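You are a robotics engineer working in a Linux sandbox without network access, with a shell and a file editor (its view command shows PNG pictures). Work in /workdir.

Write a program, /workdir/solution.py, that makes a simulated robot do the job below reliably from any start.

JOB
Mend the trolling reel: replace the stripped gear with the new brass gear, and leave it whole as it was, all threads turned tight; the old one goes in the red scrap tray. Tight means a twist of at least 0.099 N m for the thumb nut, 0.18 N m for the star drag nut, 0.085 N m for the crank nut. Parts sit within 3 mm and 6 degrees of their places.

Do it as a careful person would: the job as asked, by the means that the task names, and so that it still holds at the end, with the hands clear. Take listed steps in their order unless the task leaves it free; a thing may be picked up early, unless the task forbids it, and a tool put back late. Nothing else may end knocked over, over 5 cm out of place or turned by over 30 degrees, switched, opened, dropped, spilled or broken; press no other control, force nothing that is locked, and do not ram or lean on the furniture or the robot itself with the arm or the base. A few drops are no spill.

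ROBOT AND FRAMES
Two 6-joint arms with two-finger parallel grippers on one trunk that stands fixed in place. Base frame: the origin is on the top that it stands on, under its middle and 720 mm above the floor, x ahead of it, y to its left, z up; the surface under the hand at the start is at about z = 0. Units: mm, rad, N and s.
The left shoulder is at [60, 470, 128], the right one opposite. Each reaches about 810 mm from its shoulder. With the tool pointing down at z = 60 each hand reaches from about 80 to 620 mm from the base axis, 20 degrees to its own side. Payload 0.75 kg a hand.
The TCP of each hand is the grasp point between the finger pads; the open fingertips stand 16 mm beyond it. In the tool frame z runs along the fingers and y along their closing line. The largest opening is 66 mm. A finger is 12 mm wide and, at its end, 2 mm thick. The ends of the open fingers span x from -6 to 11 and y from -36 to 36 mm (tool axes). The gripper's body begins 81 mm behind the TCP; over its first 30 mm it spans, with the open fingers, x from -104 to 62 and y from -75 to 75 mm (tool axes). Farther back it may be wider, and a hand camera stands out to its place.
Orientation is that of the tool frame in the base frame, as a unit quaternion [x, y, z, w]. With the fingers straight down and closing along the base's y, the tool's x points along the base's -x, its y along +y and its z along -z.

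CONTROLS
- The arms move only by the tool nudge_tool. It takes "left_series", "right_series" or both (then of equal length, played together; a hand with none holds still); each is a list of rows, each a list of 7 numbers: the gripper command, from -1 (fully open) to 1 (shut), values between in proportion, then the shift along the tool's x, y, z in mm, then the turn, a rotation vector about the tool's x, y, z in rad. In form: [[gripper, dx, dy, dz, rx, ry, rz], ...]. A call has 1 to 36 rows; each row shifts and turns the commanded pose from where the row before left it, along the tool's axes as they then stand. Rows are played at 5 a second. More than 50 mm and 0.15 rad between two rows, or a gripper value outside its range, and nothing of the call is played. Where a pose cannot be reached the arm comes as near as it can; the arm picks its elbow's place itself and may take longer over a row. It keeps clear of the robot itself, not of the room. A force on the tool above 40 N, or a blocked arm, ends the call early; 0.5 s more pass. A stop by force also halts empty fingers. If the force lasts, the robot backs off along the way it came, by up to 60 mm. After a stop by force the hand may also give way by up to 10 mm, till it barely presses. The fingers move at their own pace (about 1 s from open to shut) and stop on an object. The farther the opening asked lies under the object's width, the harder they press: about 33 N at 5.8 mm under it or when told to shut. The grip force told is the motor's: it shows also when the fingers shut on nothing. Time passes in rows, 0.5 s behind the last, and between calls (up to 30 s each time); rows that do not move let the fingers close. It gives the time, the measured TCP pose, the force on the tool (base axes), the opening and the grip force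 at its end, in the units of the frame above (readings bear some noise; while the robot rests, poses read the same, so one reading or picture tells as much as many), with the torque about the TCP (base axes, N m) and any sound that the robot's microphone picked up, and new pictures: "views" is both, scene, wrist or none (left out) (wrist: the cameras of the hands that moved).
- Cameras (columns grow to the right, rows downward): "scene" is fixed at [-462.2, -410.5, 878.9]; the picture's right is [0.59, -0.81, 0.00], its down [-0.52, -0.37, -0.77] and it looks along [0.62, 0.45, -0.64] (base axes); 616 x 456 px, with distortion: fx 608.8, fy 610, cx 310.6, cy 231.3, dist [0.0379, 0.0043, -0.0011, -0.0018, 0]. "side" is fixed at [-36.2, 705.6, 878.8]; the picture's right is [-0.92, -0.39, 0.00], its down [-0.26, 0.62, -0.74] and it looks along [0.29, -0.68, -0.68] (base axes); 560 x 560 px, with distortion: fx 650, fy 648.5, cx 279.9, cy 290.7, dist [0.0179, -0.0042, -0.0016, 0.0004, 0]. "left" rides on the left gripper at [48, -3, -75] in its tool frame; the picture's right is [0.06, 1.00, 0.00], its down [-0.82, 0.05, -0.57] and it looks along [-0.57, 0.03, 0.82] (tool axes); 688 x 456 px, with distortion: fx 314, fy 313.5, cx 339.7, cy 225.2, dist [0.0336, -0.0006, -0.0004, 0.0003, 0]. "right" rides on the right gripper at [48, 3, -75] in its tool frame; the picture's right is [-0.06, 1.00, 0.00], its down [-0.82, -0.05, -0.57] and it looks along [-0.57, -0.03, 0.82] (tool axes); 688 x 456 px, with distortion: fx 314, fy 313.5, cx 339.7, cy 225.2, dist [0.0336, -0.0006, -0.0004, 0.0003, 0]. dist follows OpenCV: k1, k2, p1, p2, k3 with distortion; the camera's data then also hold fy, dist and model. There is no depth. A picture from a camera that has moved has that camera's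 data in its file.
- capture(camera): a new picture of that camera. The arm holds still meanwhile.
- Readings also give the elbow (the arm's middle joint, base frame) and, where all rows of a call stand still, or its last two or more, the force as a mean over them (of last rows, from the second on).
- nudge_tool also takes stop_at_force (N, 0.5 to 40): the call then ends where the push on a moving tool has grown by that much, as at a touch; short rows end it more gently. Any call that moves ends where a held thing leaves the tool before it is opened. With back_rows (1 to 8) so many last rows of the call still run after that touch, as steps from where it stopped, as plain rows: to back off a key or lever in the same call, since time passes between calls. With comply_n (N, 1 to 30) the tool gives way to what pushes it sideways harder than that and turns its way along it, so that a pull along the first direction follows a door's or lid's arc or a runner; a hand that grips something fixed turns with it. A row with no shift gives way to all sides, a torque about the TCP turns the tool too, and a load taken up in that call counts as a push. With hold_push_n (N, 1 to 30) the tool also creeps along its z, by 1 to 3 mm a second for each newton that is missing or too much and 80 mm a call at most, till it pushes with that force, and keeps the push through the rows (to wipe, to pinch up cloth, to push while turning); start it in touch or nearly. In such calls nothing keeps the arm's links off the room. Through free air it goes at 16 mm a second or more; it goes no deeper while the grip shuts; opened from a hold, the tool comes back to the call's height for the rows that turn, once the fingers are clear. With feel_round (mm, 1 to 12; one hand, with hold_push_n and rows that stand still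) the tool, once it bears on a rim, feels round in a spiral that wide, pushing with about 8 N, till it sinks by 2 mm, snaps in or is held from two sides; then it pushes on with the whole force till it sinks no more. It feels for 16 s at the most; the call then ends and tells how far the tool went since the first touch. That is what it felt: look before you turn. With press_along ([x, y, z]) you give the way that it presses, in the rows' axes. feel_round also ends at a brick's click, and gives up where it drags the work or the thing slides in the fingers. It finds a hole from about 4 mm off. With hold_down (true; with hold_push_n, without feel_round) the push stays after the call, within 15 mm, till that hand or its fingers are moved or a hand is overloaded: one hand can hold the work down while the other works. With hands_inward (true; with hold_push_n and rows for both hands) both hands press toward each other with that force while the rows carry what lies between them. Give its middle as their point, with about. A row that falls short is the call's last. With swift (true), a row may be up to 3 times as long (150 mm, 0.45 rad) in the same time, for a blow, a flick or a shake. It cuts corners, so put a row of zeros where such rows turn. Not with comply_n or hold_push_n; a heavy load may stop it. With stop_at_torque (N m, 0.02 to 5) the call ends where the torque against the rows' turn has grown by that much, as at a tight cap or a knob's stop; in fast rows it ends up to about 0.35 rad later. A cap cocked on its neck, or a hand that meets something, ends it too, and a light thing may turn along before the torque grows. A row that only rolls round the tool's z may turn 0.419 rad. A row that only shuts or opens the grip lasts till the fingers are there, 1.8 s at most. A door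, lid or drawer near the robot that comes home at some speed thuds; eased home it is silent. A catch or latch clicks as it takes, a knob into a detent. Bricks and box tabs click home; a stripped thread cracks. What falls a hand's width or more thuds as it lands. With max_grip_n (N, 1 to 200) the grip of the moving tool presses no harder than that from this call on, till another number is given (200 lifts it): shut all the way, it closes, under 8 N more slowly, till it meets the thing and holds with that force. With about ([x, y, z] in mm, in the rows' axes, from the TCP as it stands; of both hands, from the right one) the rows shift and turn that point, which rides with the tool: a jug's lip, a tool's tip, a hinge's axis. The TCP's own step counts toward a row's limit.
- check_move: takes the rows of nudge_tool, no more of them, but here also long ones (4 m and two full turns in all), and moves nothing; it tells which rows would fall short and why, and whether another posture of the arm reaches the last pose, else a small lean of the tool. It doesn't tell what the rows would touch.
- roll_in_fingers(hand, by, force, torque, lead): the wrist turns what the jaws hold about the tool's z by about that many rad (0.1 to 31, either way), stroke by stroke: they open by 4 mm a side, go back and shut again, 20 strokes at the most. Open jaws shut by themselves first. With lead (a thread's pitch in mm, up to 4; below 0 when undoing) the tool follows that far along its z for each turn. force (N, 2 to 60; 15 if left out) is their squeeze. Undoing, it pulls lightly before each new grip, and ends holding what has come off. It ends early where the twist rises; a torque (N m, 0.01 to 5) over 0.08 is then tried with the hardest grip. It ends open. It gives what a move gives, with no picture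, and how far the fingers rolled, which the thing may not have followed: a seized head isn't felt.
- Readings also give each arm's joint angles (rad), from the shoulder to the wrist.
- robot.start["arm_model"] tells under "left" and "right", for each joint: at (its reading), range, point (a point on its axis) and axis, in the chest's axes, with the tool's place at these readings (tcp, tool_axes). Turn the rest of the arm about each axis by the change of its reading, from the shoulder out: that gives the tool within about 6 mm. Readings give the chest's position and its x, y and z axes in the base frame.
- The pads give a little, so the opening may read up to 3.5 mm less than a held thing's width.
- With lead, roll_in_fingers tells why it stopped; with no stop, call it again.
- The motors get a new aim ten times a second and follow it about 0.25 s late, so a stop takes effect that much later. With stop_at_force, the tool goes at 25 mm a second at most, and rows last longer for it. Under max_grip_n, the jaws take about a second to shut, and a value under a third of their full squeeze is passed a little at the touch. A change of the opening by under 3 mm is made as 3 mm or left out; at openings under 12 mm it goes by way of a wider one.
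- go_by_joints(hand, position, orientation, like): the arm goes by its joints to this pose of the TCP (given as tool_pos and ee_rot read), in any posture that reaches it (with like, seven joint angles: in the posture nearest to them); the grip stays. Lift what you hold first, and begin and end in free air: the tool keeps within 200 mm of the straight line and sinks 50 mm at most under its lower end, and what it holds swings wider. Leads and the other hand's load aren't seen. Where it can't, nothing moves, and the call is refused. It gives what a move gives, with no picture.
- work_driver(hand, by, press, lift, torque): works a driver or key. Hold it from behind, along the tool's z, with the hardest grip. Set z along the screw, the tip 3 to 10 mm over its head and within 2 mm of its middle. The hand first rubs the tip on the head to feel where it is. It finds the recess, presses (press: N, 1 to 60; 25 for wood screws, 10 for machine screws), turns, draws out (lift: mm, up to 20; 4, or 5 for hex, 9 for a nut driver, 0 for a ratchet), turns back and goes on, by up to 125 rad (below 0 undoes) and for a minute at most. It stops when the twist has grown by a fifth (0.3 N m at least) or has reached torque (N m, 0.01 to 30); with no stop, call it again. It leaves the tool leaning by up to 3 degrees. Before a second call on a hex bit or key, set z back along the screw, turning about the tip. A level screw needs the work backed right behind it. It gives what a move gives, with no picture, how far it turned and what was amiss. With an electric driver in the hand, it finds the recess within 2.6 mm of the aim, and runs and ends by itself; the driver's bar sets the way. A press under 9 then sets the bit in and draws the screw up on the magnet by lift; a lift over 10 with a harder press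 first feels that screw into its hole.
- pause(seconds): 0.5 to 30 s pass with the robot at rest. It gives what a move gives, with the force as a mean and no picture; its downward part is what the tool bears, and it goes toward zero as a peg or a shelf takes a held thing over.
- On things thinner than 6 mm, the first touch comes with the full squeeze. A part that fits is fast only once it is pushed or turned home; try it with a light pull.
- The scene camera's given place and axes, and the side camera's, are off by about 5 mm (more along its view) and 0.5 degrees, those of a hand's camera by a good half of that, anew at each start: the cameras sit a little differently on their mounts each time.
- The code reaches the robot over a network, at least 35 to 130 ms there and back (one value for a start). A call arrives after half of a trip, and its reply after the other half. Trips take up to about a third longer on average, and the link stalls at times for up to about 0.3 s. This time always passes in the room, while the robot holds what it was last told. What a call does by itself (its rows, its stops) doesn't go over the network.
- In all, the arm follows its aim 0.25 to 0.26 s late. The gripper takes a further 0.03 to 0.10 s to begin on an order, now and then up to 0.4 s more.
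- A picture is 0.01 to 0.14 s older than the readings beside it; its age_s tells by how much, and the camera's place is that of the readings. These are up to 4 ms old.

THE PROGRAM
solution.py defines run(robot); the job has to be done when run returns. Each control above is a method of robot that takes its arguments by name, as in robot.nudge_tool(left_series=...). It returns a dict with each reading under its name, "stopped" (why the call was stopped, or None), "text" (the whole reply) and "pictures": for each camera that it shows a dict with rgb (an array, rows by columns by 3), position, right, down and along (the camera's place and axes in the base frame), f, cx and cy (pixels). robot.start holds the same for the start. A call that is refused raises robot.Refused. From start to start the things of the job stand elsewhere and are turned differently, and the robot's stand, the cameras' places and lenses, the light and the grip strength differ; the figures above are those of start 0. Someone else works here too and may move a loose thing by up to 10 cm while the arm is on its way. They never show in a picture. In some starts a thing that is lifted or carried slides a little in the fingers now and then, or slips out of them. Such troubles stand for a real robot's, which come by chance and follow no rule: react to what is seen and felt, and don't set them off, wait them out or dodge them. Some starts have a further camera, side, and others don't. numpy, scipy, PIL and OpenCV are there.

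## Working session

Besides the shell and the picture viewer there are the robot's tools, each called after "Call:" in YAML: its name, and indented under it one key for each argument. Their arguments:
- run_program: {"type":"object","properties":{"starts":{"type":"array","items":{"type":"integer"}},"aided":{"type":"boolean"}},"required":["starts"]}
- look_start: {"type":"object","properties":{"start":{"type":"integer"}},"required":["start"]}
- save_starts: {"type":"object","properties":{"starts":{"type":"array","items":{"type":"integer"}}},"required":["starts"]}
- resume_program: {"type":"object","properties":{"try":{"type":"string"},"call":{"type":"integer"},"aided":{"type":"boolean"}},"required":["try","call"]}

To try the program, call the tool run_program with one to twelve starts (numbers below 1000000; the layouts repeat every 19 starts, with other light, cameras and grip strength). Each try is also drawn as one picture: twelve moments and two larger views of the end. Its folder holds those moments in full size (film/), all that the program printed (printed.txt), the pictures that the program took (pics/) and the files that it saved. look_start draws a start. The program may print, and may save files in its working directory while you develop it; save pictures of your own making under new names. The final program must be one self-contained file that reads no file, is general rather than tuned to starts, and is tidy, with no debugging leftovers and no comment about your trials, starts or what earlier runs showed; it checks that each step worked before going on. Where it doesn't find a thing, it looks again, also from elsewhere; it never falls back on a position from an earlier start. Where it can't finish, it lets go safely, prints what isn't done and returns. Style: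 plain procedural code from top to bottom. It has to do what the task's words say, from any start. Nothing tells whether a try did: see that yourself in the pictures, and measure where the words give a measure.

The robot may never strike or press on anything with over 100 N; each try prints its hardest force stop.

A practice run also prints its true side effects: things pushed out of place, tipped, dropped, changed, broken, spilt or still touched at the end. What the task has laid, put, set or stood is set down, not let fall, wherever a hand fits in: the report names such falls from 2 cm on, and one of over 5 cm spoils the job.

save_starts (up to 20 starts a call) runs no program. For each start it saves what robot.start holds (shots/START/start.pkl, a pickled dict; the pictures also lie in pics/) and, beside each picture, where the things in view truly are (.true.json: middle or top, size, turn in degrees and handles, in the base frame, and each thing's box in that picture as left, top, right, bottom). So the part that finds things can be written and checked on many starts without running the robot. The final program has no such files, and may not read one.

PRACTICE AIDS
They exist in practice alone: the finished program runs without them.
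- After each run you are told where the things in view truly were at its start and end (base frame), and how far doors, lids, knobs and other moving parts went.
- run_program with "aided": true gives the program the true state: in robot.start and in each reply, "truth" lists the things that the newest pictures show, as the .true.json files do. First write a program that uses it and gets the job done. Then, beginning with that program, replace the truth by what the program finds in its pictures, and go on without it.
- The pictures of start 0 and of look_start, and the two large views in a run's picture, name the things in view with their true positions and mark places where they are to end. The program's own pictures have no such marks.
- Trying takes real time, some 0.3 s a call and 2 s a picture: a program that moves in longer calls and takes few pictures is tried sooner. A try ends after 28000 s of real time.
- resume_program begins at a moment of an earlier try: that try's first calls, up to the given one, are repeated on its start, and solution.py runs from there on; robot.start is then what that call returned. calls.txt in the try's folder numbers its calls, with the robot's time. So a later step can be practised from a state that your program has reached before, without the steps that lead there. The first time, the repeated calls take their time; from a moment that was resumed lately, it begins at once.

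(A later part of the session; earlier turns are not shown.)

```bash
cd /workdir && cat dev/p30_vision.py dev/p32_search.py dev/p34_fingers.py
```

```text
# ---------------------------------------------------------------------------------------------
# Seeing: solids are ray-cast into a picture, and their edges are fitted to the picture's edges.
# Pixel coordinates are those of a pinhole camera; the lens's distortion enters on lookup.
# ---------------------------------------------------------------------------------------------


def tones(rgb):
    """Log red/green, log blue/green and log brightness of colours."""
    logs = np.log(rgb + 12.0)
    return np.stack([logs[..., 0] - logs[..., 1], logs[..., 2] - logs[..., 1], np.log(rgb.mean(-1) + 12.0)], -1)


def make_view(picture, pose=None, bench=None):
    """A picture with its camera's pose, and with the bench's colour in it as a grey card."""
    given = frame(picture["position"], axes=np.array([picture["right"], picture["down"], picture["along"]]).T)
    view = {"rgb": picture["rgb"].astype(np.float32), "pose": twist(untwist(given)) if pose is None else pose,
            "focal": np.array([picture["f"], picture.get("fy", picture["f"])]),
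            "centre": np.array([picture["cx"], picture["cy"]]),
            "dist": np.array(picture.get("dist", np.zeros(5)), float), "blind": None}
    view["bench"] = bench_tone(view) if bench is None else bench
    return view


def bench_tone(view):
    """The commonest bright colour of the part of the bench that lies between the arms."""
    spots = np.dstack([pixel_grid((-20, -380), (330, 380), 5), np.zeros((152, 70))])
    rgb, seen = look_up(view, pixels_of(view, carry(inverse(view["pose"]), spots)))
    tone = tones(cv2.blur(rgb, (3, 3)))[seen] if seen.sum() > 200 else tones(view["rgb"][::8, ::8]).reshape(-1, 3)
    tone = tone[tone[:, 2] > np.percentile(tone[:, 2], 90) - 0.9]
    middle = np.array([-0.17, -0.12])
    for reach in (0.3, 0.15, 0.08, 0.05, 0.05):
        away = np.hypot(*(tone[:, :2] - middle).T)
        near = tone[away <= max(reach, np.percentile(away, 5))]
        middle = np.median(near[:, :2], 0)
    return np.median(near, 0)


def pixels_of(view, points):
    """Pixels of points given in the camera's frame."""
    return points[..., :2] / np.maximum(points[..., 2:], 1.0) * view["focal"] + view["centre"]


def rays_of(view, pixels):
    flat = (np.asarray(pixels, float) - view["centre"]) / view["focal"]
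    return np.concatenate([flat, np.ones_like(flat[..., :1])], -1)


def look_up(view, pixels):
    """Colours at a 2-d array of pixels, and which of them are inside the picture and not behind a finger."""
    x, y = np.moveaxis((pixels - view["centre"]) / view["focal"], -1, 0)
    k1, k2, p1, p2, k3 = view["dist"]
    r2 = np.minimum(x * x + y * y, 4.0)
    gain = 1 + r2 * (k1 + r2 * (k2 + r2 * k3))
    u = (x * gain + 2 * p1 * x * y + p2 * (r2 + 2 * x * x)) * view["focal"][0] + view["centre"][0]
    v = (y * gain + p1 * (r2 + 2 * y * y) + 2 * p2 * x * y) * view["focal"][1] + view["centre"][1]
    rows, columns = view["rgb"].shape[:2]
    seen = (u > 0.5) & (u < columns - 1.5) & (v > 0.5) & (v < rows - 1.5)
    u, v = np.clip(u, 0, columns - 1).astype(np.float32), np.clip(v, 0, rows - 1).astype(np.float32)
    if view["blind"] is not None:
        whole = np.round(pixels).astype(int)
        seen &= view["blind"][np.clip(whole[..., 1], 0, rows - 1), np.clip(whole[..., 0], 0, columns - 1)] == 0
    return cv2.remap(view["rgb"], u, v, cv2.INTER_LINEAR), seen


def likeness(view, rgb, colour):
    """How well colours match a named one, from 0 to 1."""
    if colour not in COLOURS:
        return np.full(rgb.shape[:-1], 0.6)
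    tone = tones(rgb) - view["bench"]
    low, high = np.array(COLOURS[colour], float).T
    outside = np.maximum(0, np.maximum(low - tone, tone - high)) / (0.05, 0.05, 0.2)
    return np.exp(-0.5 * (outside ** 2).sum(-1))


def cast(solids, rays):
    """Depth, solid number (-1: none) and face of what rays meet first; all in the camera's frame."""
    depth = np.full(len(rays), np.inf)
    which, face = np.full(len(rays), -1), np.zeros(len(rays), int)
    unit = rays / np.linalg.norm(rays, axis=1, keepdims=True)
    for number, piece in enumerate(solids):
        place = piece["place"]
        middle = carry(place, (0, 0, 0.5))
        radius = length(place[:3, :3] * (max(1, piece["taper"]), max(1, piece["taper"]), 0.5))
        near = np.flatnonzero(middle @ middle - (unit @ middle) ** 2 < radius ** 2)
        if not len(near):
            continue
        back = np.linalg.inv(place)
        eye, way = back[:3, 3], rays[near] @ back[:3, :3].T
        way[np.abs(way) < 1e-12] = 1e-12
        hits = [((level - eye[2]) / way[:, 2], side) for level, side in ((1, 1), (0, 2))]
        slope = piece["taper"] - 1
        if piece["round"]:
            a = way[:, 0] ** 2 + way[:, 1] ** 2 - (slope * way[:, 2]) ** 2
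            b = way[:, :2] @ eye[:2] - slope * way[:, 2] * (1 + slope * eye[2])
            root = b * b - a * (eye[:2] @ eye[:2] - (1 + slope * eye[2]) ** 2)
            hits.append((np.where(root > 0, (-b - np.sqrt(np.abs(root))) / a, -1), 0))
        else:
            hits += [((np.sign(eye[k]) - eye[k]) / way[:, k], 3 + k) for k in (0, 1)]
        for far, side in hits:
            x, y, z = (eye + far[:, None] * way).T
            wide = np.hypot(x, y) / (1 + slope * z.clip(0, 1)) if piece["round"] else np.maximum(abs(x), abs(y))
            good = (far > 0) & (far < depth[near]) & (wide < 1 + 1e-6) & (abs(z - 0.5) < 0.5 + 1e-6)
            depth[near[good]], which[near[good]], face[near[good]] = far[good], number, side
    return depth, which, face


def outline(view, piece, gap):
    """Points along a solid's edges, about gap pixels apart, and points just further on; unit coordinates."""
    place, taper = piece["place"], piece["taper"]
    steps = view["focal"][0] / max(30.0, place[2, 3]) / gap * np.linalg.norm(place[:3, :3], axis=0)
    paths = []

    def line(a, b):
        count = max(1, int(length((np.array(b) - a) * steps)))
        share = ((np.arange(count) + 0.5) / count)[:, None]
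        paths.append([a + (np.array(b) - a) * (share + extra) for extra in (0, 1e-3)])

    corners = [(1, 1), (-1, 1), (-1, -1), (1, -1)]
    for letter, level, radius in (("b", 0.0, 1.0), ("t", 1.0, taper)):
        if letter in piece["edges"] and piece["round"]:
            angles = np.linspace(0, 2 * np.pi, max(8, int(np.pi * radius * (steps[0] + steps[1]))), endpoint=False)
            paths.append([np.c_[radius * np.cos(a), radius * np.sin(a), a * 0 + level] for a in (angles, angles + 1e-3)])
        elif letter in piece["edges"]:
            for k in range(4):
                line(np.array([*corners[k - 1], level]), (*corners[k], level))
    if "s" in piece["edges"] and piece["round"]:
        eye = np.linalg.inv(place)[:3, 3]
        ratio = (1 + (taper - 1) * eye[2]) / max(1e-9, np.hypot(*eye[:2]))
        for side in (-1, 1) if abs(ratio) < 1 else ():
            angle = np.arctan2(eye[1], eye[0]) + side * np.arccos(ratio)
            line(np.array([np.cos(angle), np.sin(angle), 0]), (taper * np.cos(angle), taper * np.sin(angle), 1))
    elif "s" in piece["edges"]:
        for corner in corners:
            line(np.array([*corner, 0.0]), (*corner, 1))
    return [np.vstack([path[k] for path in paths] + [np.zeros((0, 3))]) for k in (0, 1)]


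def visible_edges(view, solids, count, gap=3.0):
    """The clean edge points of the first count solids (camera's frame), with the colours on their two sides."""
    points, ahead, owner = [], [], []
    for number, piece in enumerate(solids[:count]):
        here, next_ = outline(view, piece, gap)
        points.append(carry(piece["place"], here * (1.0005, 1.0005, 1)))
        ahead.append(carry(piece["place"], next_ * (1.0005, 1.0005, 1)))
        owner.append(np.full(len(here), number))
    points, ahead, owner = np.vstack(points), np.vstack(ahead), np.concatenate(owner)
    pixels = pixels_of(view, points)
    along = pixels_of(view, ahead) - pixels
    normals = along[:, ::-1] * (1, -1) / (np.linalg.norm(along, axis=1, keepdims=True) + 1e-12)
    probes = pixels[:, None] + normals[:, None] * np.array([-2.2, -0.3, 0, 0.3, 2.2])[:, None]
    keep = look_up(view, probes)[1].all(1) & (points[:, 2] > 20)
    points, normals, owner, probes = points[keep], normals[keep], owner[keep], probes[keep]
    depth, which, face = (a.reshape(-1, 5) for a in cast(solids, rays_of(view, probes.reshape(-1, 2))))
    patch = which * 8 + face
    names = np.array([piece["colour"] for piece in solids] + ["around"])[which]
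    keep = ((depth[:, 2] > points[:, 2] - 0.6) & (patch[:, 1] != patch[:, 3])
            & (patch[:, 0] == patch[:, 1]) & (patch[:, 3] == patch[:, 4])
            & ((which[:, 1] == owner) | (which[:, 3] == owner))
            & ((names[:, 1] != names[:, 3]) | (which[:, 1] == which[:, 3]) | (np.abs(depth[:, 1].clip(0, 1e4) - depth[:, 3].clip(0, 1e4)) > 3)))
    return {"points": points[keep], "normals": normals[keep], "owner": owner[keep], "sides": names[keep][:, [1, 3]]}


def edge_scores(view, edges, reach):
    """For each edge point, along its normal: offsets (pixels), the strength of the edge there, and its fitness."""
    offsets = np.arange(-reach - 3, reach + 3.1, 0.5)
    normals = edges["normals"][:, None]
    line = pixels_of(view, edges["points"])[:, None] + normals * offsets[:, None]
    rgb, seen = look_up(view, line)
    rgb = (rgb + sum(look_up(view, line + side * normals[..., ::-1] * (1, -1))[0] for side in (-1, 1))) / 3
    level = np.exp(view["bench"][2])
    strength = np.linalg.norm(rgb[:, 8:-4] - rgb[:, 4:-8], axis=-1) / level
    fitness = strength / (strength + 0.12) * (strength > 0.05) * seen[:, 2:-10] * seen[:, 10:-2]
    for side, colours in ((0, (rgb[:, :-12] + rgb[:, 2:-10]) / 2), (1, (rgb[:, 12:] + rgb[:, 10:-2]) / 2)):
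        for name in set(edges["sides"][:, side]):
            rows = edges["sides"][:, side] == name
            match = likeness(view, colours[rows], name)
            for other in set(edges["sides"][rows, 1 - side]) & set(VIVID) if name not in COLOURS else ():
                facing = edges["sides"][rows, 1 - side] == other
                match[facing] = 1 - 0.8 * likeness(view, colours[rows][facing], other)
            fitness[rows] *= match + 0.02
    return offsets[6:-6], strength, fitness


def edge_peaks(view, edges, reach):
    """Where the picture has edges along each normal: sub-pixel offsets, and their fitness (0 off the peaks)."""
    offsets, strength, fitness = edge_scores(view, edges, reach)
    before, here, after = strength[:, :-2], strength[:, 1:-1], strength[:, 2:]
    peak = (here > before) & (here >= after)
    finer = 0.25 * (before - after) / np.minimum(before - 2 * here + after, -1e-6)
    return offsets[1:-1] + np.where(peak, finer, 0), fitness[:, 1:-1] * peak


def edge_slopes(view, edges, pivot):
    """How each edge point moves along its normal with a twist about pivot (a pose in the camera's frame)."""
    points, scaled = edges["points"], edges["normals"] * view["focal"]
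    pull = np.c_[scaled, -(scaled * points[:, :2]).sum(1) / points[:, 2]] / points[:, 2:]
    return np.c_[pull @ pivot[:3, :3], np.cross(points - pivot[:3, 3], pull) @ pivot[:3, :3]]


def fit_edges(view, edges_at, pivot, sigma, reaches):
    """Move a thing so that its edges, edges_at(motion), fall on the picture's: by a twist about pivot that is
    expected to be within sigma. Gives that motion (base frame), its covariance and how many edges matched."""
    state, motion, prior = np.zeros(6), np.eye(4), np.diag(1 / np.asarray(sigma) ** 2)
    for reach in reaches:
        edges = edges_at(motion)
        if len(edges["points"]) < 8:
            return {"motion": motion, "share": 0.0, "matched": 0, "covariance": np.linalg.inv(prior)}
        offsets, fitness = edge_peaks(view, edges, reach)
        slopes = edge_slopes(view, edges, inverse(view["pose"]) @ motion @ pivot)
        step = np.zeros(6)
        for blur in np.geomspace(reach * 0.6, max(0.45, reach * 0.2), 8):
            pull = fitness * np.exp(-0.5 * ((offsets - (slopes @ step)[:, None]) / blur) ** 2)
            weight = pull.sum(1) / (pull.sum(1) + 0.12)
            target = (pull * offsets).sum(1) / (pull.sum(1) + 1e-9)
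            scaled = slopes.T * weight / (4 * blur ** 2)
            information = scaled @ slopes + prior
            step = np.linalg.solve(information, scaled @ target - prior @ state)
        state = untwist(twist(state) @ twist(step))
        motion = pivot @ twist(state) @ inverse(pivot)
    close = (fitness * (np.abs(offsets - (slopes @ step)[:, None]) < 1.0)).max(1) > 0.1
    return {"motion": motion, "share": float(close.mean()), "matched": int(close.sum()),
            "covariance": np.linalg.inv(information)}


def fit_solids(view, moving, still, pivot, sigma, reaches=(12, 6, 3, 2)):
    """fit_edges for solids (base frame), among still ones that may hide them."""
    to_camera = inverse(view["pose"])
    still = placed(still, to_camera)
    return fit_edges(view, lambda motion: visible_edges(view, placed(moving, to_camera @ motion) + still, len(moving)),
                     pivot, sigma, reaches)


def pixel_grid(low, high, step):
    return np.stack(np.meshgrid(np.arange(low[0], high[0], step), np.arange(low[1], high[1], step)), -1).astype(float)


def rim_points(shape):
    """Points along the top rims of a shape's solids, some 8 mm apart."""
    points = []
    for piece in shape:
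        angles = np.linspace(0, 2 * np.pi, 8 * int(1 + length(piece["place"][:2, :2]) / 10), endpoint=False)
        ring = np.c_[np.cos(angles), np.sin(angles)]
        ring = ring if piece["round"] else ring / np.abs(ring).max(1, keepdims=True)
        points.append(carry(piece["place"], np.c_[ring, np.ones(len(ring))]))
    return np.vstack(points)


def templates(shape, step):
    """A shape from straight above, as a template for each colour and height: plus inside, minus just outside."""
    radius = step * np.ceil(np.hypot(*rim_points(shape)[:, :2].T).max() / step + 4)
    grid = pixel_grid((-radius, -radius), (radius + step / 2,) * 2, step)
    rays = np.dstack([grid / 1e4, np.full(grid.shape[:2], -1.0)]).reshape(-1, 3)
    which = cast(placed(shape, frame((0, 0, -1e4))), rays)[1].reshape(grid.shape[:2])
    names = np.array([piece["colour"] for piece in shape] + ["around"])[which]
    heights = np.array([round(piece["place"][2, 2:].sum()) for piece in shape] + [0])[which]
    layers = {}
    for name, height in set(zip(names.ravel(), heights.ravel())):
        if name in COLOURS:
            inside = ((names == name) & (heights == height)).astype(np.float32)
            ring = cv2.dilate(inside, np.ones((7, 7))) * (names != name)
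            weight = (names == name).sum() ** -0.5
            layers[name, height] = (inside - 0.7 * ring * min(1.0, inside.sum() / (ring.sum() + 1))) * weight
    area = sum(layer.clip(0).sum() for layer in layers.values())
    return {key: (layer / area).astype(np.float32) for key, layer in layers.items()}, radius


def locate(views, shape, middle, reach, yaws, step, count=1):
    """The poses within reach of a point, at its height, where a shape's colours match the views best:
    a list of (match from 0 to 1, pose)."""
    low, maps, scores = np.array(middle[:2]) - reach, {}, []
    for yaw in yaws:
        layers, radius = templates(placed(shape, frame(yaw=yaw)), step)
        grid = pixel_grid(low - radius, low + 2 * np.array(reach) + radius + step / 2, step)
        for name, height in set(layers) - {key[:2] for key in maps if key[2] == radius}:
            spots = np.dstack([grid, np.full(grid.shape[:2], middle[2] + height)])
            looks = [look_up(view, pixels_of(view, carry(inverse(view["pose"]), spots))) for view in views]
            found = [likeness(view, rgb, name) * seen for view, (rgb, seen) in zip(views, looks)]
            seen = sum(seen * 1.0 for _, seen in looks)
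            maps[name, height, radius] = np.where(seen, (sum(found) / seen.clip(1) + np.max(found, 0)) / 2, 0.1)
        scores.append(sum(cv2.matchTemplate(maps[*key, radius].astype(np.float32), layer, cv2.TM_CCORR)
                          for key, layer in layers.items()))
    scores, best = np.array(scores), []
    for _ in range(count):
        turn, row, column = np.unravel_index(np.argmax(scores), scores.shape)
        best.append((float(scores.max()), frame((*(low + step * np.array([column, row])), middle[2]), yaws[turn])))
        near = int(radius / step)
        scores[:, max(0, row - near):row + near, max(0, column - near):column + near] = -1
    return best


def finger_corners(width, side):
    """A finger's outline as the hand's camera sees it (tool frame): from the root of its back to its tip, and on
    along the far edge of its pad."""
    corners = np.array([(12.56, 10.42, -4), (8.8, 1.0, 16), (8.8, -0.12, 16), (-1.3, -0.12, 16), (-15.7, 3.83, -24)])
    return (corners + (0, width / 2, 0)) * (1, side, 1)


def finger_edges(tool, width):
    """Edge points of both fingers for a tool whose pose is given in the camera's frame."""
    points, ahead = [], []
    for side in (-1, 1):
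        corners = carry(tool, finger_corners(width, side)[::side])
        for k, count in enumerate((20, 0, 8, 20)[::side]):
            share = np.linspace(0.15, 0.85, count)[:, None]
            points.append(corners[k] + (corners[k + 1] - corners[k]) * share)
            ahead.append(corners[k] + (corners[k + 1] - corners[k]) * (share + 0.01))
    points, ahead = np.vstack(points), np.vstack(ahead)
    along = ahead[:, :2] / ahead[:, 2:] - points[:, :2] / points[:, 2:]
    return {"points": points, "normals": along[:, ::-1] * (-1, 1) / np.linalg.norm(along, axis=1, keepdims=True),
            "sides": np.array([("black", "around")] * len(points))}


def finger_mask(view, mount, width):
    """The pixels that the fingers cover."""
    mask = np.zeros(view["rgb"].shape[:2], np.uint8)
    for side in (-1, 1):
        back, *tip, pad = pixels_of(view, carry(inverse(mount), finger_corners(width, side)))
        back, pad = tip[0] + (back - tip[0]) * 2.6, tip[-1] + (pad - tip[-1]) * 6
        outward = np.array([side * 700.0, 0])
        cv2.fillPoly(mask, [np.round([back + outward, back, *tip, pad, pad + outward]).astype(np.int32)], 1)
    return cv2.dilate(mask, np.ones((3, 3), np.uint8))


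def find_mount(picture, tool, width):
    """Where a hand's camera truly sits in the tool frame, from the open fingers in its picture; None if unclear."""
    view = make_view(picture)
    view["pose"] = inverse(tool) @ view["pose"]
    fits = [fit_edges(view, lambda motion, shift=shift: finger_edges(inverse(view["pose"]) @ motion @ frame(shift), width),
                      np.eye(4), spread(4, 0.2), (16, 8, 4, 2)) | {"shift": shift}
            for shift in [(x, y, 0) for x in (0, -5, 5) for y in (0, -4, 4)]]
    best = max(fits, key=lambda fit: fit["share"])
    return inverse(best["motion"] @ frame(best["shift"])) @ view["pose"] if best["share"] > 0.6 else None
```

```bash
cd /workdir && cat dev/p40_arm.py dev/p42_motion.py dev/p44_look.py
```

```text
# ---------------------------------------------------------------------------------------------
# The arm's kinematics, in its six moving joints (rad).
# ---------------------------------------------------------------------------------------------


def make_chain(start, hand):
    model = start["arm_model"][hand]
    moving = [k for k, axis in enumerate(model["axis"]) if length(axis) > 0.5]
    chest = frame(start["chest position"], axes=np.array(start["chest axes"]).T)
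    tool = twist(untwist(chest @ frame(model["tcp"], axes=np.array(model["tool_axes"]).T)))
    points, axes = carry(chest, model["point"])[moving], np.array(model["axis"])[moving] @ chest[:3, :3].T
    points[5], axes[5] = tool[:3, 3], tool[:3, 2] * np.sign(axes[5] @ tool[:3, 2])
    return {"moving": moving, "at": np.array(model["at"])[moving], "range": np.array(model["range"])[moving],
            "points": points, "axes": axes / np.linalg.norm(axes, axis=1, keepdims=True), "tool": tool}


def forward(chain, joints):
    """The tool's pose, and its Jacobian (shift of the TCP and turn, base axes)."""
    turns = Rotation.from_rotvec(chain["axes"] * (joints - chain["at"])[:, None]).as_matrix()
    pose, points, axes = np.eye(4), [], []
    for turn, point, axis in zip(turns, chain["points"], chain["axes"]):
        points.append(carry(pose, point))
        axes.append(pose[:3, :3] @ axis)
        pose = pose @ frame(point - turn @ point, axes=turn)
    pose = pose @ chain["tool"]
    return pose, np.vstack([np.cross(axes, pose[:3, 3] - points).T, np.transpose(axes)])


def gap_between(pose, goal):
    """Shift and turn (base axes) that take a pose to another."""
    return np.r_[goal[:3, 3] - pose[:3, 3], Rotation.from_matrix(goal[:3, :3] @ pose[:3, :3].T).as_rotvec()]


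def joints_for(chain, goal, near):
    """The joint angles next to given ones that put the tool at a pose, or as close as they can."""
    joints, scale = np.array(near, float), np.array([1, 1, 1, 200, 200, 200])
    for _ in range(40):
        pose, jacobian = forward(chain, joints)
        error, jacobian = gap_between(pose, goal) * scale, jacobian * scale[:, None]
        if length(error) < 0.005:
            break
        step = np.linalg.solve(jacobian.T @ jacobian + np.eye(6) * 4, jacobian.T @ error)
        joints += step / max(1.0, length(step) / 0.4)
    return joints


# ---------------------------------------------------------------------------------------------
# Moving. An arm's record holds its read joints, the command that it follows, and its estimated
# errors: of the joints (a lasting part, and one that changes with the posture), of the base's
# place and of the camera's mount. Goals are true poses. A joint sticks while its command leads
# it by less than its friction band; so it is commanded past its goal by that much, and
# afterwards back to the middle of the band.
# ---------------------------------------------------------------------------------------------

DOWN = np.diag([-1.0, 1.0, -1.0, 1.0])
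FULL_OPENING = 66.0
FINGERTIPS = frame((0, 0, 16))
ROLL_LIMIT = 2.92
TRAVEL_HEIGHT = 212.0
SAG = np.array([0, -0.012, 0, 0, 0, 0])
SLACK = np.array([3.0, 18.0, 6.0, 2.5, 3.0, 3.5]) / 1000
POSTURE_ERROR = np.radians([0.2, 0.25, 0.25, 0.25, 0.3, 0.4])
ERRORS = np.r_[np.radians([2.0, 1.5, 1.5, 3.0, 3.0, 4.0]), POSTURE_ERROR, 8, 8, 0.5, spread(0.3, 0.35)]
SHOULDER, WRIST, ROLL = np.eye(6)[1], np.eye(6)[3] + np.eye(6)[4], np.eye(6)[5]


def tips_at(position, yaw):
    """The tool's pose when it points down with its fingertips at a position."""
    return frame(position, yaw) @ DOWN @ inverse(FINGERTIPS)


def make_arm(robot, hand):
    arm = {"robot": robot, "hand": hand, "chain": make_chain(robot.start, hand), "grip": -1.0, "mount": None,
           "bench": None, "errors": np.zeros(21), "doubt": np.diag(ERRORS ** 2),
           "band": np.array([SAG - SLACK, SAG + SLACK])}
    take_readings(arm, robot.start)
    arm["command"] = at_ease(arm)
    return arm


def take_readings(arm, reply):
    """The joint angles are those that agree best with all the rounded readings."""
    hand, chain = arm["hand"], arm["chain"]
    angles = np.array(reply[hand + "_joint angles"])[chain["moving"]]
    read = frame(reply[hand + "_tool_pos"], axes=Rotation.from_quat(reply[hand + "_ee_rot"]).as_matrix())
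    pose, jacobian = forward(chain, angles)
    weights = np.repeat([0.02, 1.0], 3)
    slopes = jacobian * weights[:, None]
    joints = angles + np.linalg.solve(slopes.T @ slopes + np.eye(6), slopes.T @ (gap_between(pose, read) * weights))
    moved = length((joints - arm.get("joints", joints)) * (1, 1, 1, 1, 1, 0.15))
    keep = np.repeat([1.0, np.exp(-moved / 0.6), 1.0], [6, 6, 9])
    arm["errors"] *= keep
    arm["doubt"] = arm["doubt"] * np.outer(keep, keep) + np.diag((1 - keep ** 2) * ERRORS ** 2)
    arm.update(joints=joints, reply=reply, width=reply[hand + "_width"], squeeze=reply[hand + "_finger_force"])


def joint_errors(arm):
    return arm["errors"][:6] + arm["errors"][6:12]


def tool_pose(arm):
    """The tool's true pose."""
    return frame(arm["errors"][12:15]) @ forward(arm["chain"], arm["joints"] + joint_errors(arm))[0]


def tips_of(arm):
    return (tool_pose(arm) @ FINGERTIPS)[:3, 3]


def joints_at(arm, goal, near=None):
    """What the joints read when the tool truly is at a pose."""
    errors, goal = joint_errors(arm), frame(-arm["errors"][12:15]) @ goal
    return joints_for(arm["chain"], goal, (arm["joints"] if near is None else near) + errors) - errors


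def at_ease(arm, joints=None):
    """The command under which the joints rest where they are."""
    return (arm["joints"] if joints is None else joints) + arm["band"].mean(0)


def row_between(arm, before, after):
    step = inverse(forward(arm["chain"], before)[0]) @ forward(arm["chain"], after)[0]
    return [arm["grip"], *np.round(untwist(step), 6).tolist()]


def play(arm, commands, **options):
    """Command the joints through the given angles, a row each or more if need be. False if the arm was stopped."""
    steps = [arm["command"]]
    for command in commands:
        command = np.clip(command, *(arm["chain"]["range"] * 0.99).T)
        row = row_between(arm, steps[-1], command)
        count = 1 + int(max(length(row[1:4]) / 45, length(row[4:]) / (0.14 if any(row[1:6]) else 0.41)))
        steps += list(np.linspace(steps[-1], command, count + 1)[1:])
    for first in range(0, len(steps) - 1, 36):
        part = steps[first:first + 37]
        rows = [row_between(arm, before, after) for before, after in zip(part, part[1:])]
        reply = arm["robot"].nudge_tool(**{arm["hand"] + "_series": rows}, **options)
        take_readings(arm, reply)
        arm["command"] = at_ease(arm) if reply["stopped"] else part[-1]
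        if reply["stopped"]:
            return False
    return True


def roll_for(arm, goal):
    """What the last joint reads (rad) when the tool points down in a pose."""
    out = goal[:2, 3] - arm["chain"]["points"][0, :2]
    turn = np.radians(yaw_of(goal @ DOWN)) - np.arctan2(out[1], out[0])
    return wrap(turn * np.sign(arm["chain"]["axes"][5, 2]) - joint_errors(arm)[5], 2 * np.pi)


def ceiling(arm, place):
    """The greatest height over a place that the TCP reaches with the tool pointing down."""
    shoulder, elbow, _, wrist, tcp = arm["chain"]["points"][1:]
    reach = length(elbow - shoulder) + length(wrist - elbow) - 10
    return shoulder[2] - length(tcp - wrist) + np.sqrt(max(0.0, reach ** 2 - length(place[:2] - shoulder[:2]) ** 2))


def straight_path(arm, goal, pace=25.0):
    """Joint readings along the straight way to a pose, pace mm apart. The wrist rolls within its range."""
    start, near, path = tool_pose(arm), arm["joints"], []
    roll = roll_for(arm, goal)
    roll += wrap(joints_at(arm, goal, np.r_[near[:5], roll])[5] - roll, 2 * np.pi)
    level = goal @ twist([0, 0, 0, 0, 0, -np.radians(yaw_of(inverse(start) @ goal))])
    gap = gap_between(start, level)
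    count = int(np.ceil(max(1e-6, length(gap[:3]) / pace, length(gap[3:]) / 0.1, abs(roll - near[5]) / 0.11)))
    for share in np.arange(1, count + 1) / count:
        step = twist(gap * share)
        place = start[:3, 3] + step[:3, 3]
        place[2] = min(place[2], ceiling(arm, place))
        near = joints_at(arm, frame(place, axes=step[:3, :3] @ start[:3, :3]), near)
        path.append(np.r_[near[:5], arm["joints"][5] + (roll - arm["joints"][5]) * share])
    return path


def follow(arm, path, free=True, **options):
    """Take the joints along a path. In free air, what they still lag at its end corrects their friction bands."""
    path = np.array([arm["joints"], *path])
    ways = np.sign(np.diff(path, axis=0)) * (np.ptp(path, axis=0) > 0.0007)
    commands = list(at_ease(arm, path[1:]) + ways * np.ptp(arm["band"], axis=0) / 2)
    if not play(arm, commands + commands[-1:] * 3 + [at_ease(arm, path[-1])], **options):
        return False
    if free:
        short = np.clip(path[-1] - arm["joints"], -0.02, 0.02) * np.abs(ways[-1])
        other_side = 0.8 if length(path[-1, :5] - path[0, :5]) > 0.15 else 0.35
        arm["band"] += short * np.where(np.array([[-1], [1]]) == ways[-1], 0.8, other_side)
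        arm["band"] = arm["band"].mean(0) + np.outer([-0.5, 0.5], np.ptp(arm["band"], axis=0).clip(SLACK, SLACK * 3.5))
    return True


def move(arm, goal, pace=25.0, free=True):
    if not follow(arm, straight_path(arm, goal, pace), free):
        raise RuntimeError(f"the {arm['hand']} arm was stopped: {arm['reply']['stopped']}")


def raised(pose, height):
    return frame((0, 0, height)) @ pose


def travel(arm, goal):
    """Go up, across above the reel, and down to a pose."""
    here = tool_pose(arm)
    if length(goal[:2, 3] - here[:2, 3]) > 30:
        if here[2, 3] < TRAVEL_HEIGHT - 10:
            move(arm, raised(here, TRAVEL_HEIGHT - here[2, 3]))
        move(arm, raised(goal, max(0.0, TRAVEL_HEIGHT - goal[2, 3])))
    move(arm, goal)


def in_reach(arm, goal):
    """Whether the robot says that the arm can come down to a pose without meeting itself."""
    high = raised(goal, min(TRAVEL_HEIGHT, ceiling(arm, goal[:3, 3])) - goal[2, 3])
    above = straight_path(arm, high, 500)[-1]
    steps = [*np.linspace(arm["command"], above, 4), joints_at(arm, goal, above)]
    rows = [row_between(arm, before, after) for before, after in zip(steps, steps[1:])]
    return "short" not in arm["robot"].check_move(**{arm["hand"] + "_series": rows})["text"]


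def miss(arm, goal):
    """How far the fingertips are from where a pose would have them: sideways and in height (mm), and in angle."""
    gap = (goal @ FINGERTIPS)[:3, 3] - tips_of(arm)
    return length(gap[:2]), abs(gap[2]), float(np.degrees(length(gap_between(tool_pose(arm), goal)[3:])))


def shake(arm, command, size=1.0):
    """End on a command by a dying swing of the wrist, which shakes its joints loose."""
    play(arm, [command + WRIST * swing * size / 1000 for swing in (-13, 11, -9, 8, -6, 4, -2, 0)])


def trim(arm, goal):
    """Shift the fingertips sideways with the wrist alone."""
    pose, jacobian = forward(arm["chain"], arm["joints"] + joint_errors(arm))
    slopes = jacobian[:2, 3:5] + np.cross(jacobian[3:, 3:5].T, pose[:3, :3] @ FINGERTIPS[:3, 3]).T[:2]
    step = np.linalg.lstsq(slopes, (goal @ FINGERTIPS)[:2, 3] - tips_of(arm)[:2], rcond=None)[0]
    shake(arm, np.r_[at_ease(arm)[:3], arm["command"][3:5] + step * 0.75, arm["command"][5]])


def settle(arm, goal, within=0.45, height=1.0):
    """Go to a pose in free air, and trim until the readings say that the tool is there."""
    for _ in range(12):
        off = miss(arm, goal)
        if off[0] > 2.5 or off[1] > height or off[2] > 1.2:
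            move(arm, goal, 20.0)
        elif off[0] > within:
            trim(arm, goal)
        else:
            return


def swing_for(arm, joints, height):
    """The turn of the shoulder alone that lifts the tool by a height."""
    return SHOULDER * height / forward(arm["chain"], joints)[1][2, 1]


def swung_up(arm, goal, height):
    """The pose from which the shoulder alone brings the tool down to a goal."""
    joints = straight_path(arm, goal, 500)[-1] + joint_errors(arm)
    return frame(arm["errors"][12:15]) @ forward(arm["chain"], joints + swing_for(arm, joints, height))[0]


def swing(arm, height, rows=4):
    """Lift the tool, or lower it, by the shoulder alone, while the other joints stick. Returns how far it went."""
    before, turn = tips_of(arm)[2], swing_for(arm, arm["joints"], height)
    command = at_ease(arm) + np.sign(turn) * np.ptp(arm["band"], axis=0) / 2
    play(arm, [command + turn * min(1, (k + 1) / rows) for k in range(rows + 2)])
    return tips_of(arm)[2] - before


def ease(arm):
    play(arm, [at_ease(arm)] * 2)


def set_grip(arm, opening, force=40):
    arm["grip"] = float(np.clip(1 - 2 * opening / FULL_OPENING, -1, 1))
    play(arm, [at_ease(arm)] * (4 if opening else 7), max_grip_n=force)


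def roll(arm, angle, pace=0.4, **options):
    """Turn the last joint by an angle (rad; the right hand's is clockwise from above) and leave the others be."""
    count = int(np.ceil(abs(angle) / pace + 1e-9))
    return play(arm, [arm["command"] + ROLL * angle * min(k + 1, count) / count for k in range(count + 1)], **options)


def camera_mount(arm):
    return FINGERTIPS @ twist(arm["errors"][15:]) @ inverse(FINGERTIPS) @ arm["mount"]


def hand_view(arm):
    """A new picture of a hand's camera, with the camera's estimated true pose."""
    play(arm, [arm["command"]], views="wrist")
    view = make_view(arm["reply"]["pictures"][arm["hand"]], tool_pose(arm) @ camera_mount(arm), arm["bench"])
    view["blind"] = finger_mask(view, arm["mount"], arm["width"])
    return view


def error_slopes(arm, pivot):
    """How the camera, taken as turning about a pivot, moves with each of the arm's errors."""
    tool, tips = tool_pose(arm), tips_of(arm)
    joints, mount = forward(arm["chain"], arm["joints"] + joint_errors(arm))[1], np.kron(np.eye(2), tool[:3, :3])
    joints[:3] += np.cross(joints[3:].T, pivot - tool[:3, 3]).T
    mount[:3] += np.cross(mount[3:].T, pivot - tips).T
    return np.hstack([joints, joints, np.eye(6)[:, :3], mount])


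def correct(arm, view, pivot, motion, covariance):
    """Kalman step on the arm's errors: fixed things appear in a view as if they had made a motion."""
    slopes = error_slopes(arm, pivot[:3, 3])
    gain = arm["doubt"] @ slopes.T @ np.linalg.inv(slopes @ arm["doubt"] @ slopes.T + covariance)
    arm["errors"] += gain @ gap_between(pivot, inverse(motion) @ pivot)
    arm["doubt"] -= gain @ slopes @ arm["doubt"]
    view["pose"] = tool_pose(arm) @ camera_mount(arm)


def calibrate(arm, view, landmarks, others, pivot):
    """Correct the arm's errors, and the view's pose, by the edges of fixed things. False if they don't show."""
    slopes = error_slopes(arm, pivot[:3, 3])
    sigma = np.sqrt(np.diag(slopes @ arm["doubt"] @ slopes.T)) * 1.5 + spread(1.0, 0.4)
    fit = fit_solids(view, landmarks, others, pivot, sigma, (20, 12, 6, 3, 2) if sigma[:3].max() > 7 else (10, 5, 3, 2))
    if fit["share"] < 0.5 or fit["matched"] < 40:
        return False
    correct(arm, view, pivot, fit["motion"], fit["covariance"] * 4 + np.diag(spread(0.1, 0.1) ** 2))
    return True
```

```bash
cd /workdir && cat dev/p50_parts.py dev/p52_watch.py dev/p54_plan.py dev/p60_bench.py
```

```text
def make_part(name, shape, seat, clear, grip, width, opening, period, **more):
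    """clear: the height of the tip of its pin. grip: the fingertips' height on it, the tool's yaw, and how far its
    axis lies toward the camera. period: the turn by which it looks the same."""
    return {"name": name, "shape": shape, "seat": frame(seat), "clear": clear, "width": width, "opening": opening,
            "grip": tips_at((0, 0, grip[0]), grip[1]) @ frame((-grip[2], 0, 0)), "period": period,
            "seat_period": period, "gate": clear, "pitch": 0, "place": "reel", "pose": None, **more}


def make_parts():
    """The parts in the order of taking them off. gate: the height at which the pin begins to guide a part closely.
    A nut has a pitch, the height at which its thread takes, and the twist that it is to be tightened to."""
    return [make_part("crank nut", CRANK_NUT, (0, 0, 145), 154, (5, 0, 0), 16.6, 28, 5, pitch=1.0, thread=151.3, twist=0.17),
            make_part("crank", CRANK, (0, 0, 137), 154, (1, 90, 3), 18.7, 34, 180),
            make_part("star drag nut", STAR, (0, 0, 116), 154, (8.5, 0, 0), 50.7, 64, 72, pitch=1.0, thread=123.3,
                      twist=0.3, gate=144),
            *[make_part("thumb nut", THUMB_NUT, (28, 31 * y, 104), 113, (8, 0, 0), 14.6, 25, 5, pitch=0.8, thread=109.3,
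                        twist=0.17) for y in SIDES],
            make_part("side cover", COVER, (0, 0, 84), 154, (22.5, 90, 3), 29.1, 44, 360, gate=114),
            make_part("old gear", gear_shape("brown"), (0, 0, 84), 154, (4, 0, 2), 29.4, 44, 5, seat_period=180),
            make_part("new gear", gear_shape("gold"), (0, 0, 84), 154, (4, 0, 2), 29.4, 44, 5, seat_period=180,
                      gate=144, place="lost")]


# ---------------------------------------------------------------------------------------------
# Keeping track. The job's record holds the reel's pose, the parts, and what else stands about.
# A part's place is the reel, the bench, the tray, a hand (left or right), or lost.
# ---------------------------------------------------------------------------------------------


def solids_of(job, places, without=None):
    return [piece for part in job["parts"] if part["place"] in places and part is not without
            for piece in placed(part["shape"], part["pose"])]


def scenery(job, without=None):
    return placed(REEL, job["reel"]) + solids_of(job, ("reel", "bench", "tray"), without)


def look(arm, job, without=None):
    """A new view from a hand, calibrated on the reel and the parts on it but for one that is being worked on."""
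    view = hand_view(arm)
    pivot, held = frame(carry(job["reel"], (20, 0, 110))), None
    others = solids_of(job, ("bench", "tray"))
    for part in job["parts"]:
        if part["place"] == arm["hand"]:
            part["pose"], held = tool_pose(arm) @ part["held"], part
        if part is held or part is without and part["place"] == "reel":
            others += placed(part["shape"], part["pose"])
    view["calibrated"] = calibrate(arm, view, placed(REEL, job["reel"]) + solids_of(job, ("reel",), without), others, pivot)
    if held:
        held["pose"] = tool_pose(arm) @ held["held"]
    return view


def fit_part(view, job, part, pose, sigma, reaches=(12, 6, 3, 2)):
    """Refine a guess at a part's pose; sigma is in the axes of the tool that grips it. Returns the share of its edges
    that the view has, and the pose."""
    fit = fit_solids(view, placed(part["shape"], pose), scenery(job, part), pose @ part["grip"] @ FINGERTIPS, sigma, reaches)
    return fit["share"] * min(1.0, fit["matched"] / 20), fit["motion"] @ pose


def turn_sigma(part, sigma):
    return sigma if part["period"] > 10 else 0.01


def sight(view, job, part, middle, reach, yaws):
    """Look for an upright part within reach of a point. If it shows, its pose is noted."""
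    step = max(1.0, length(view["pose"][:3, 3] - middle) / 150)
    known = [other["pose"][:2, 3] for other in job["parts"] if other is not part and other["place"] == part["place"] == "bench"]
    best, found = 0.35, None
    for match, guess in locate([view], part["shape"], middle, reach, yaws, step, 4):
        if match > 0.25 and all(length(guess[:2, 3] - place) > 12 for place in known):
            share, pose = fit_part(view, job, part, guess, spread((3, 3, 0.2), (0.2, 0.2, turn_sigma(part, 6))))
            if share > best:
                best, found = share, frame(pose[:3, 3], yaw_of(pose))
    if found is not None:
        part["pose"] = found
    return found is not None


def inspect_held(arm, job, part):
    """Measure how a part lies in the fingers. Returns the view."""
    if abs(arm["width"] - part["width"]) > 3.5:
        raise RuntimeError(f"the {part['name']} is not in the fingers")
    view = look(arm, job)
    share, pose = fit_part(view, job, part, part["pose"], spread((1.5, 0.5, 0.8), (0.4, 0.8, turn_sigma(part, 2))))
    if share > 0.35:
        part["pose"], part["held"] = pose, inverse(tool_pose(arm)) @ pose
    return view


# ---------------------------------------------------------------------------------------------
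# Finding room for the hand and for the parts.
# ---------------------------------------------------------------------------------------------


def obstacles(job, without=None):
    return rim_points(scenery(job, without) + POST + [piece for name, shape in (("leaflet", LEAFLET), ("tray", TRAY))
                                                      if name in job for piece in placed(shape, job[name])])


def clearance(tool, opening, points):
    """How far sideways the hand stays from those points that are high enough to meet it."""
    x, y, z = carry(inverse(tool), points).T
    boxes = ((-17, 14, opening / 2 + 11, 24), (-35, 22, opening / 2 + 25, -1), (0, 72, 24, -57), (-104, 62, 75, -73))
    return min(np.maximum(np.maximum(back - x, x - front), abs(y) - side)[z < bottom].min(initial=100.0)
               for back, front, side, bottom in boxes)


def turned(pose, period):
    """The poses in which a part looks the same, the least turned first."""
    return [pose @ frame(yaw=yaw) for yaw in sorted(wrap(np.arange(0, 360, period)), key=abs)]


def facing(arm, poses, grip, wanted):
    """That one of a part's poses for which the wrist's roll is nearest to a wanted one, and within its range."""
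    rolls = np.array([roll_for(arm, pose @ grip) for pose in poses])
    return poses[np.argmin(abs(rolls - wanted) + 10 * (abs(rolls) > ROLL_LIMIT + 0.03))]


def roomiest(arm, part, poses, points):
    """Those of a part's poses on the bench that the hand can take, each with its merit, the best first."""
    tools = [pose @ part["grip"] for pose in poses]
    merits = [min(22.0, clearance(tool, part["opening"], points)) - 2 * abs(roll_for(arm, tool)) for tool in tools]
    return sorted([(merit, pose) for merit, pose, tool in zip(merits, poses, tools)
                   if abs(roll_for(arm, tool)) < ROLL_LIMIT and ceiling(arm, tool[:3, 3]) > tool[2, 3] + 45],
                  key=lambda option: -option[0])


def bare_bench(views, pose, radius):
    """Whether the bench is seen bare, in one view or another, all round a place."""
    grid = pixel_grid((-radius, -radius), (radius + 1,) * 2, radius / 4)
    spots = carry(pose, np.dstack([grid, np.zeros(grid.shape[:2])]))
    looks = [look_up(view, pixels_of(view, carry(inverse(view["pose"]), spots))) for view in views]
    return np.max([likeness(view, rgb, "bench") * seen > 0.4 for view, (rgb, seen) in zip(views, looks)], 0).mean() > 0.94


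def free_spot(arms, job, part):
    """A pose on the bench for a part, near the reel, where these arms all have room for their hands."""
    points, rim, options = obstacles(job, part), rim_points(part["shape"]), []
    low, high = rim[:, :2].min(0), rim[:, :2].max(0)
    for spot in pixel_grid((0, -420), (331, 421), 15).reshape(-1, 2):
        from_reel = length(spot - job["reel"][:2, 3])
        if from_reel > 300 or any(ceiling(arm, spot) < 110 or length(spot - arm["chain"]["points"][0, :2]) < 175 for arm in arms):
            continue
        near = points[np.hypot(*(points[:, :2] - spot).T) < 170]
        for merit, pose in roomiest(arms[0], part, turned(frame((*spot, 0)), 30), near)[:3]:
            local = carry(inverse(pose), near)[:, :2]
            room = np.maximum(low - local, local - high).max(1).min(initial=100.0)
            if room > 12 and merit > 0:
                options.append((merit + 0.7 * min(room, 35) - 0.04 * from_reel, pose))
    for _, pose in sorted(options, key=lambda option: -option[0]):
        if (bare_bench(job["views"], pose @ frame((*(low + high) / 2, 0)), (high - low).min() / 2 + 12)
                and in_reach(arms[0], pose @ part["grip"])):
            return pose
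    raise RuntimeError(f"there is no room on the bench for the {part['name']}")


# ---------------------------------------------------------------------------------------------
# Taking parts from the bench and setting them down.
# ---------------------------------------------------------------------------------------------


def height_of(part):
    return rim_points(part["shape"])[:, 2].max()


def over(part, tool, gap):
    """A gripping pose, raised till the fingertips are a gap above the part."""
    return raised(tool, height_of(part) - (part["grip"] @ FINGERTIPS)[2, 3] + gap)


def close_on(arm, part, force):
    set_grip(arm, 0, force)
    if abs(arm["width"] - part["width"]) > 2.5:
        raise RuntimeError(f"the fingers did not close on the {part['name']}")


def take_hold(arm, part):
    part["place"], part["held"] = arm["hand"], inverse(tool_pose(arm)) @ part["pose"]


def let_go(arm, part, place):
    ease(arm)
    part["pose"], part["place"] = tool_pose(arm) @ part["held"], place
    set_grip(arm, part["opening"])


def best_grip(arm, job, part):
    """Turn the record of a part on the bench to that like pose for which the hand has the most room."""
    poses = turned(part["pose"], max(10, part["period"]))
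    options = roomiest(arm, part, poses, obstacles(job, part))
    options.sort(key=lambda option: 0.04 * abs(wrap(yaw_of(option[1]) - yaw_of(part["pose"]))) - option[0])
    for _, pose in options:
        if in_reach(arm, pose @ part["grip"]):
            part["pose"] = pose
            return
    raise RuntimeError(f"the {part['name']} is out of reach")


def near_yaws(part):
    return yaw_of(part["pose"]) + np.array([0, -8, 8, -16, 16][:5 if part["period"] > 10 else 1])


def pick_up(arm, job, part):
    best_grip(arm, job, part)
    set_grip(arm, min(FULL_OPENING, part["opening"] + 16))
    travel(arm, over(part, part["pose"] @ part["grip"], 45))
    if not sight(look(arm, job), job, part, part["pose"][:3, 3], 20, near_yaws(part)):
        raise RuntimeError(f"the {part['name']} is not where it was")
    settle(arm, over(part, part["pose"] @ part["grip"], 8), 1.0, 2.0)
    if not sight(look(arm, job), job, part, part["pose"][:3, 3], 8, near_yaws(part)):
        raise RuntimeError(f"the {part['name']} is not where it was")
    set_grip(arm, part["opening"])
    settle(arm, raised(part["pose"] @ part["grip"], max(0.0, 3 - (part["grip"] @ FINGERTIPS)[2, 3])), 0.6)
    close_on(arm, part, 30)
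    take_hold(arm, part)
    move(arm, raised(tool_pose(arm), 25), 8)
    inspect_held(arm, job, part)


def set_down(arm, job, part, pose, place):
    """Stand the held part at a pose, feeling for what it stands on."""
    travel(arm, raised(pose @ inverse(part["held"]), 45))
    inspect_held(arm, job, part)
    goal = pose @ inverse(part["held"])
    settle(arm, raised(goal, 7), 1.5)
    for depth in (2.5, 5.5, 8.5):
        move(arm, raised(goal, -depth), 2.5, free=False)
        if tips_of(arm)[2] > (goal @ FINGERTIPS)[2, 3] - depth + 1.5:
            break
    let_go(arm, part, place)
    move(arm, over(part, tool_pose(arm), 20), 6)
    part["pose"] = frame(part["pose"][:3, 3], yaw_of(part["pose"]))
    if not sight(look(arm, job), job, part, part["pose"][:3, 3], 15, near_yaws(part)):
        raise RuntimeError(f"the {part['name']} does not stand where it was set down")
```

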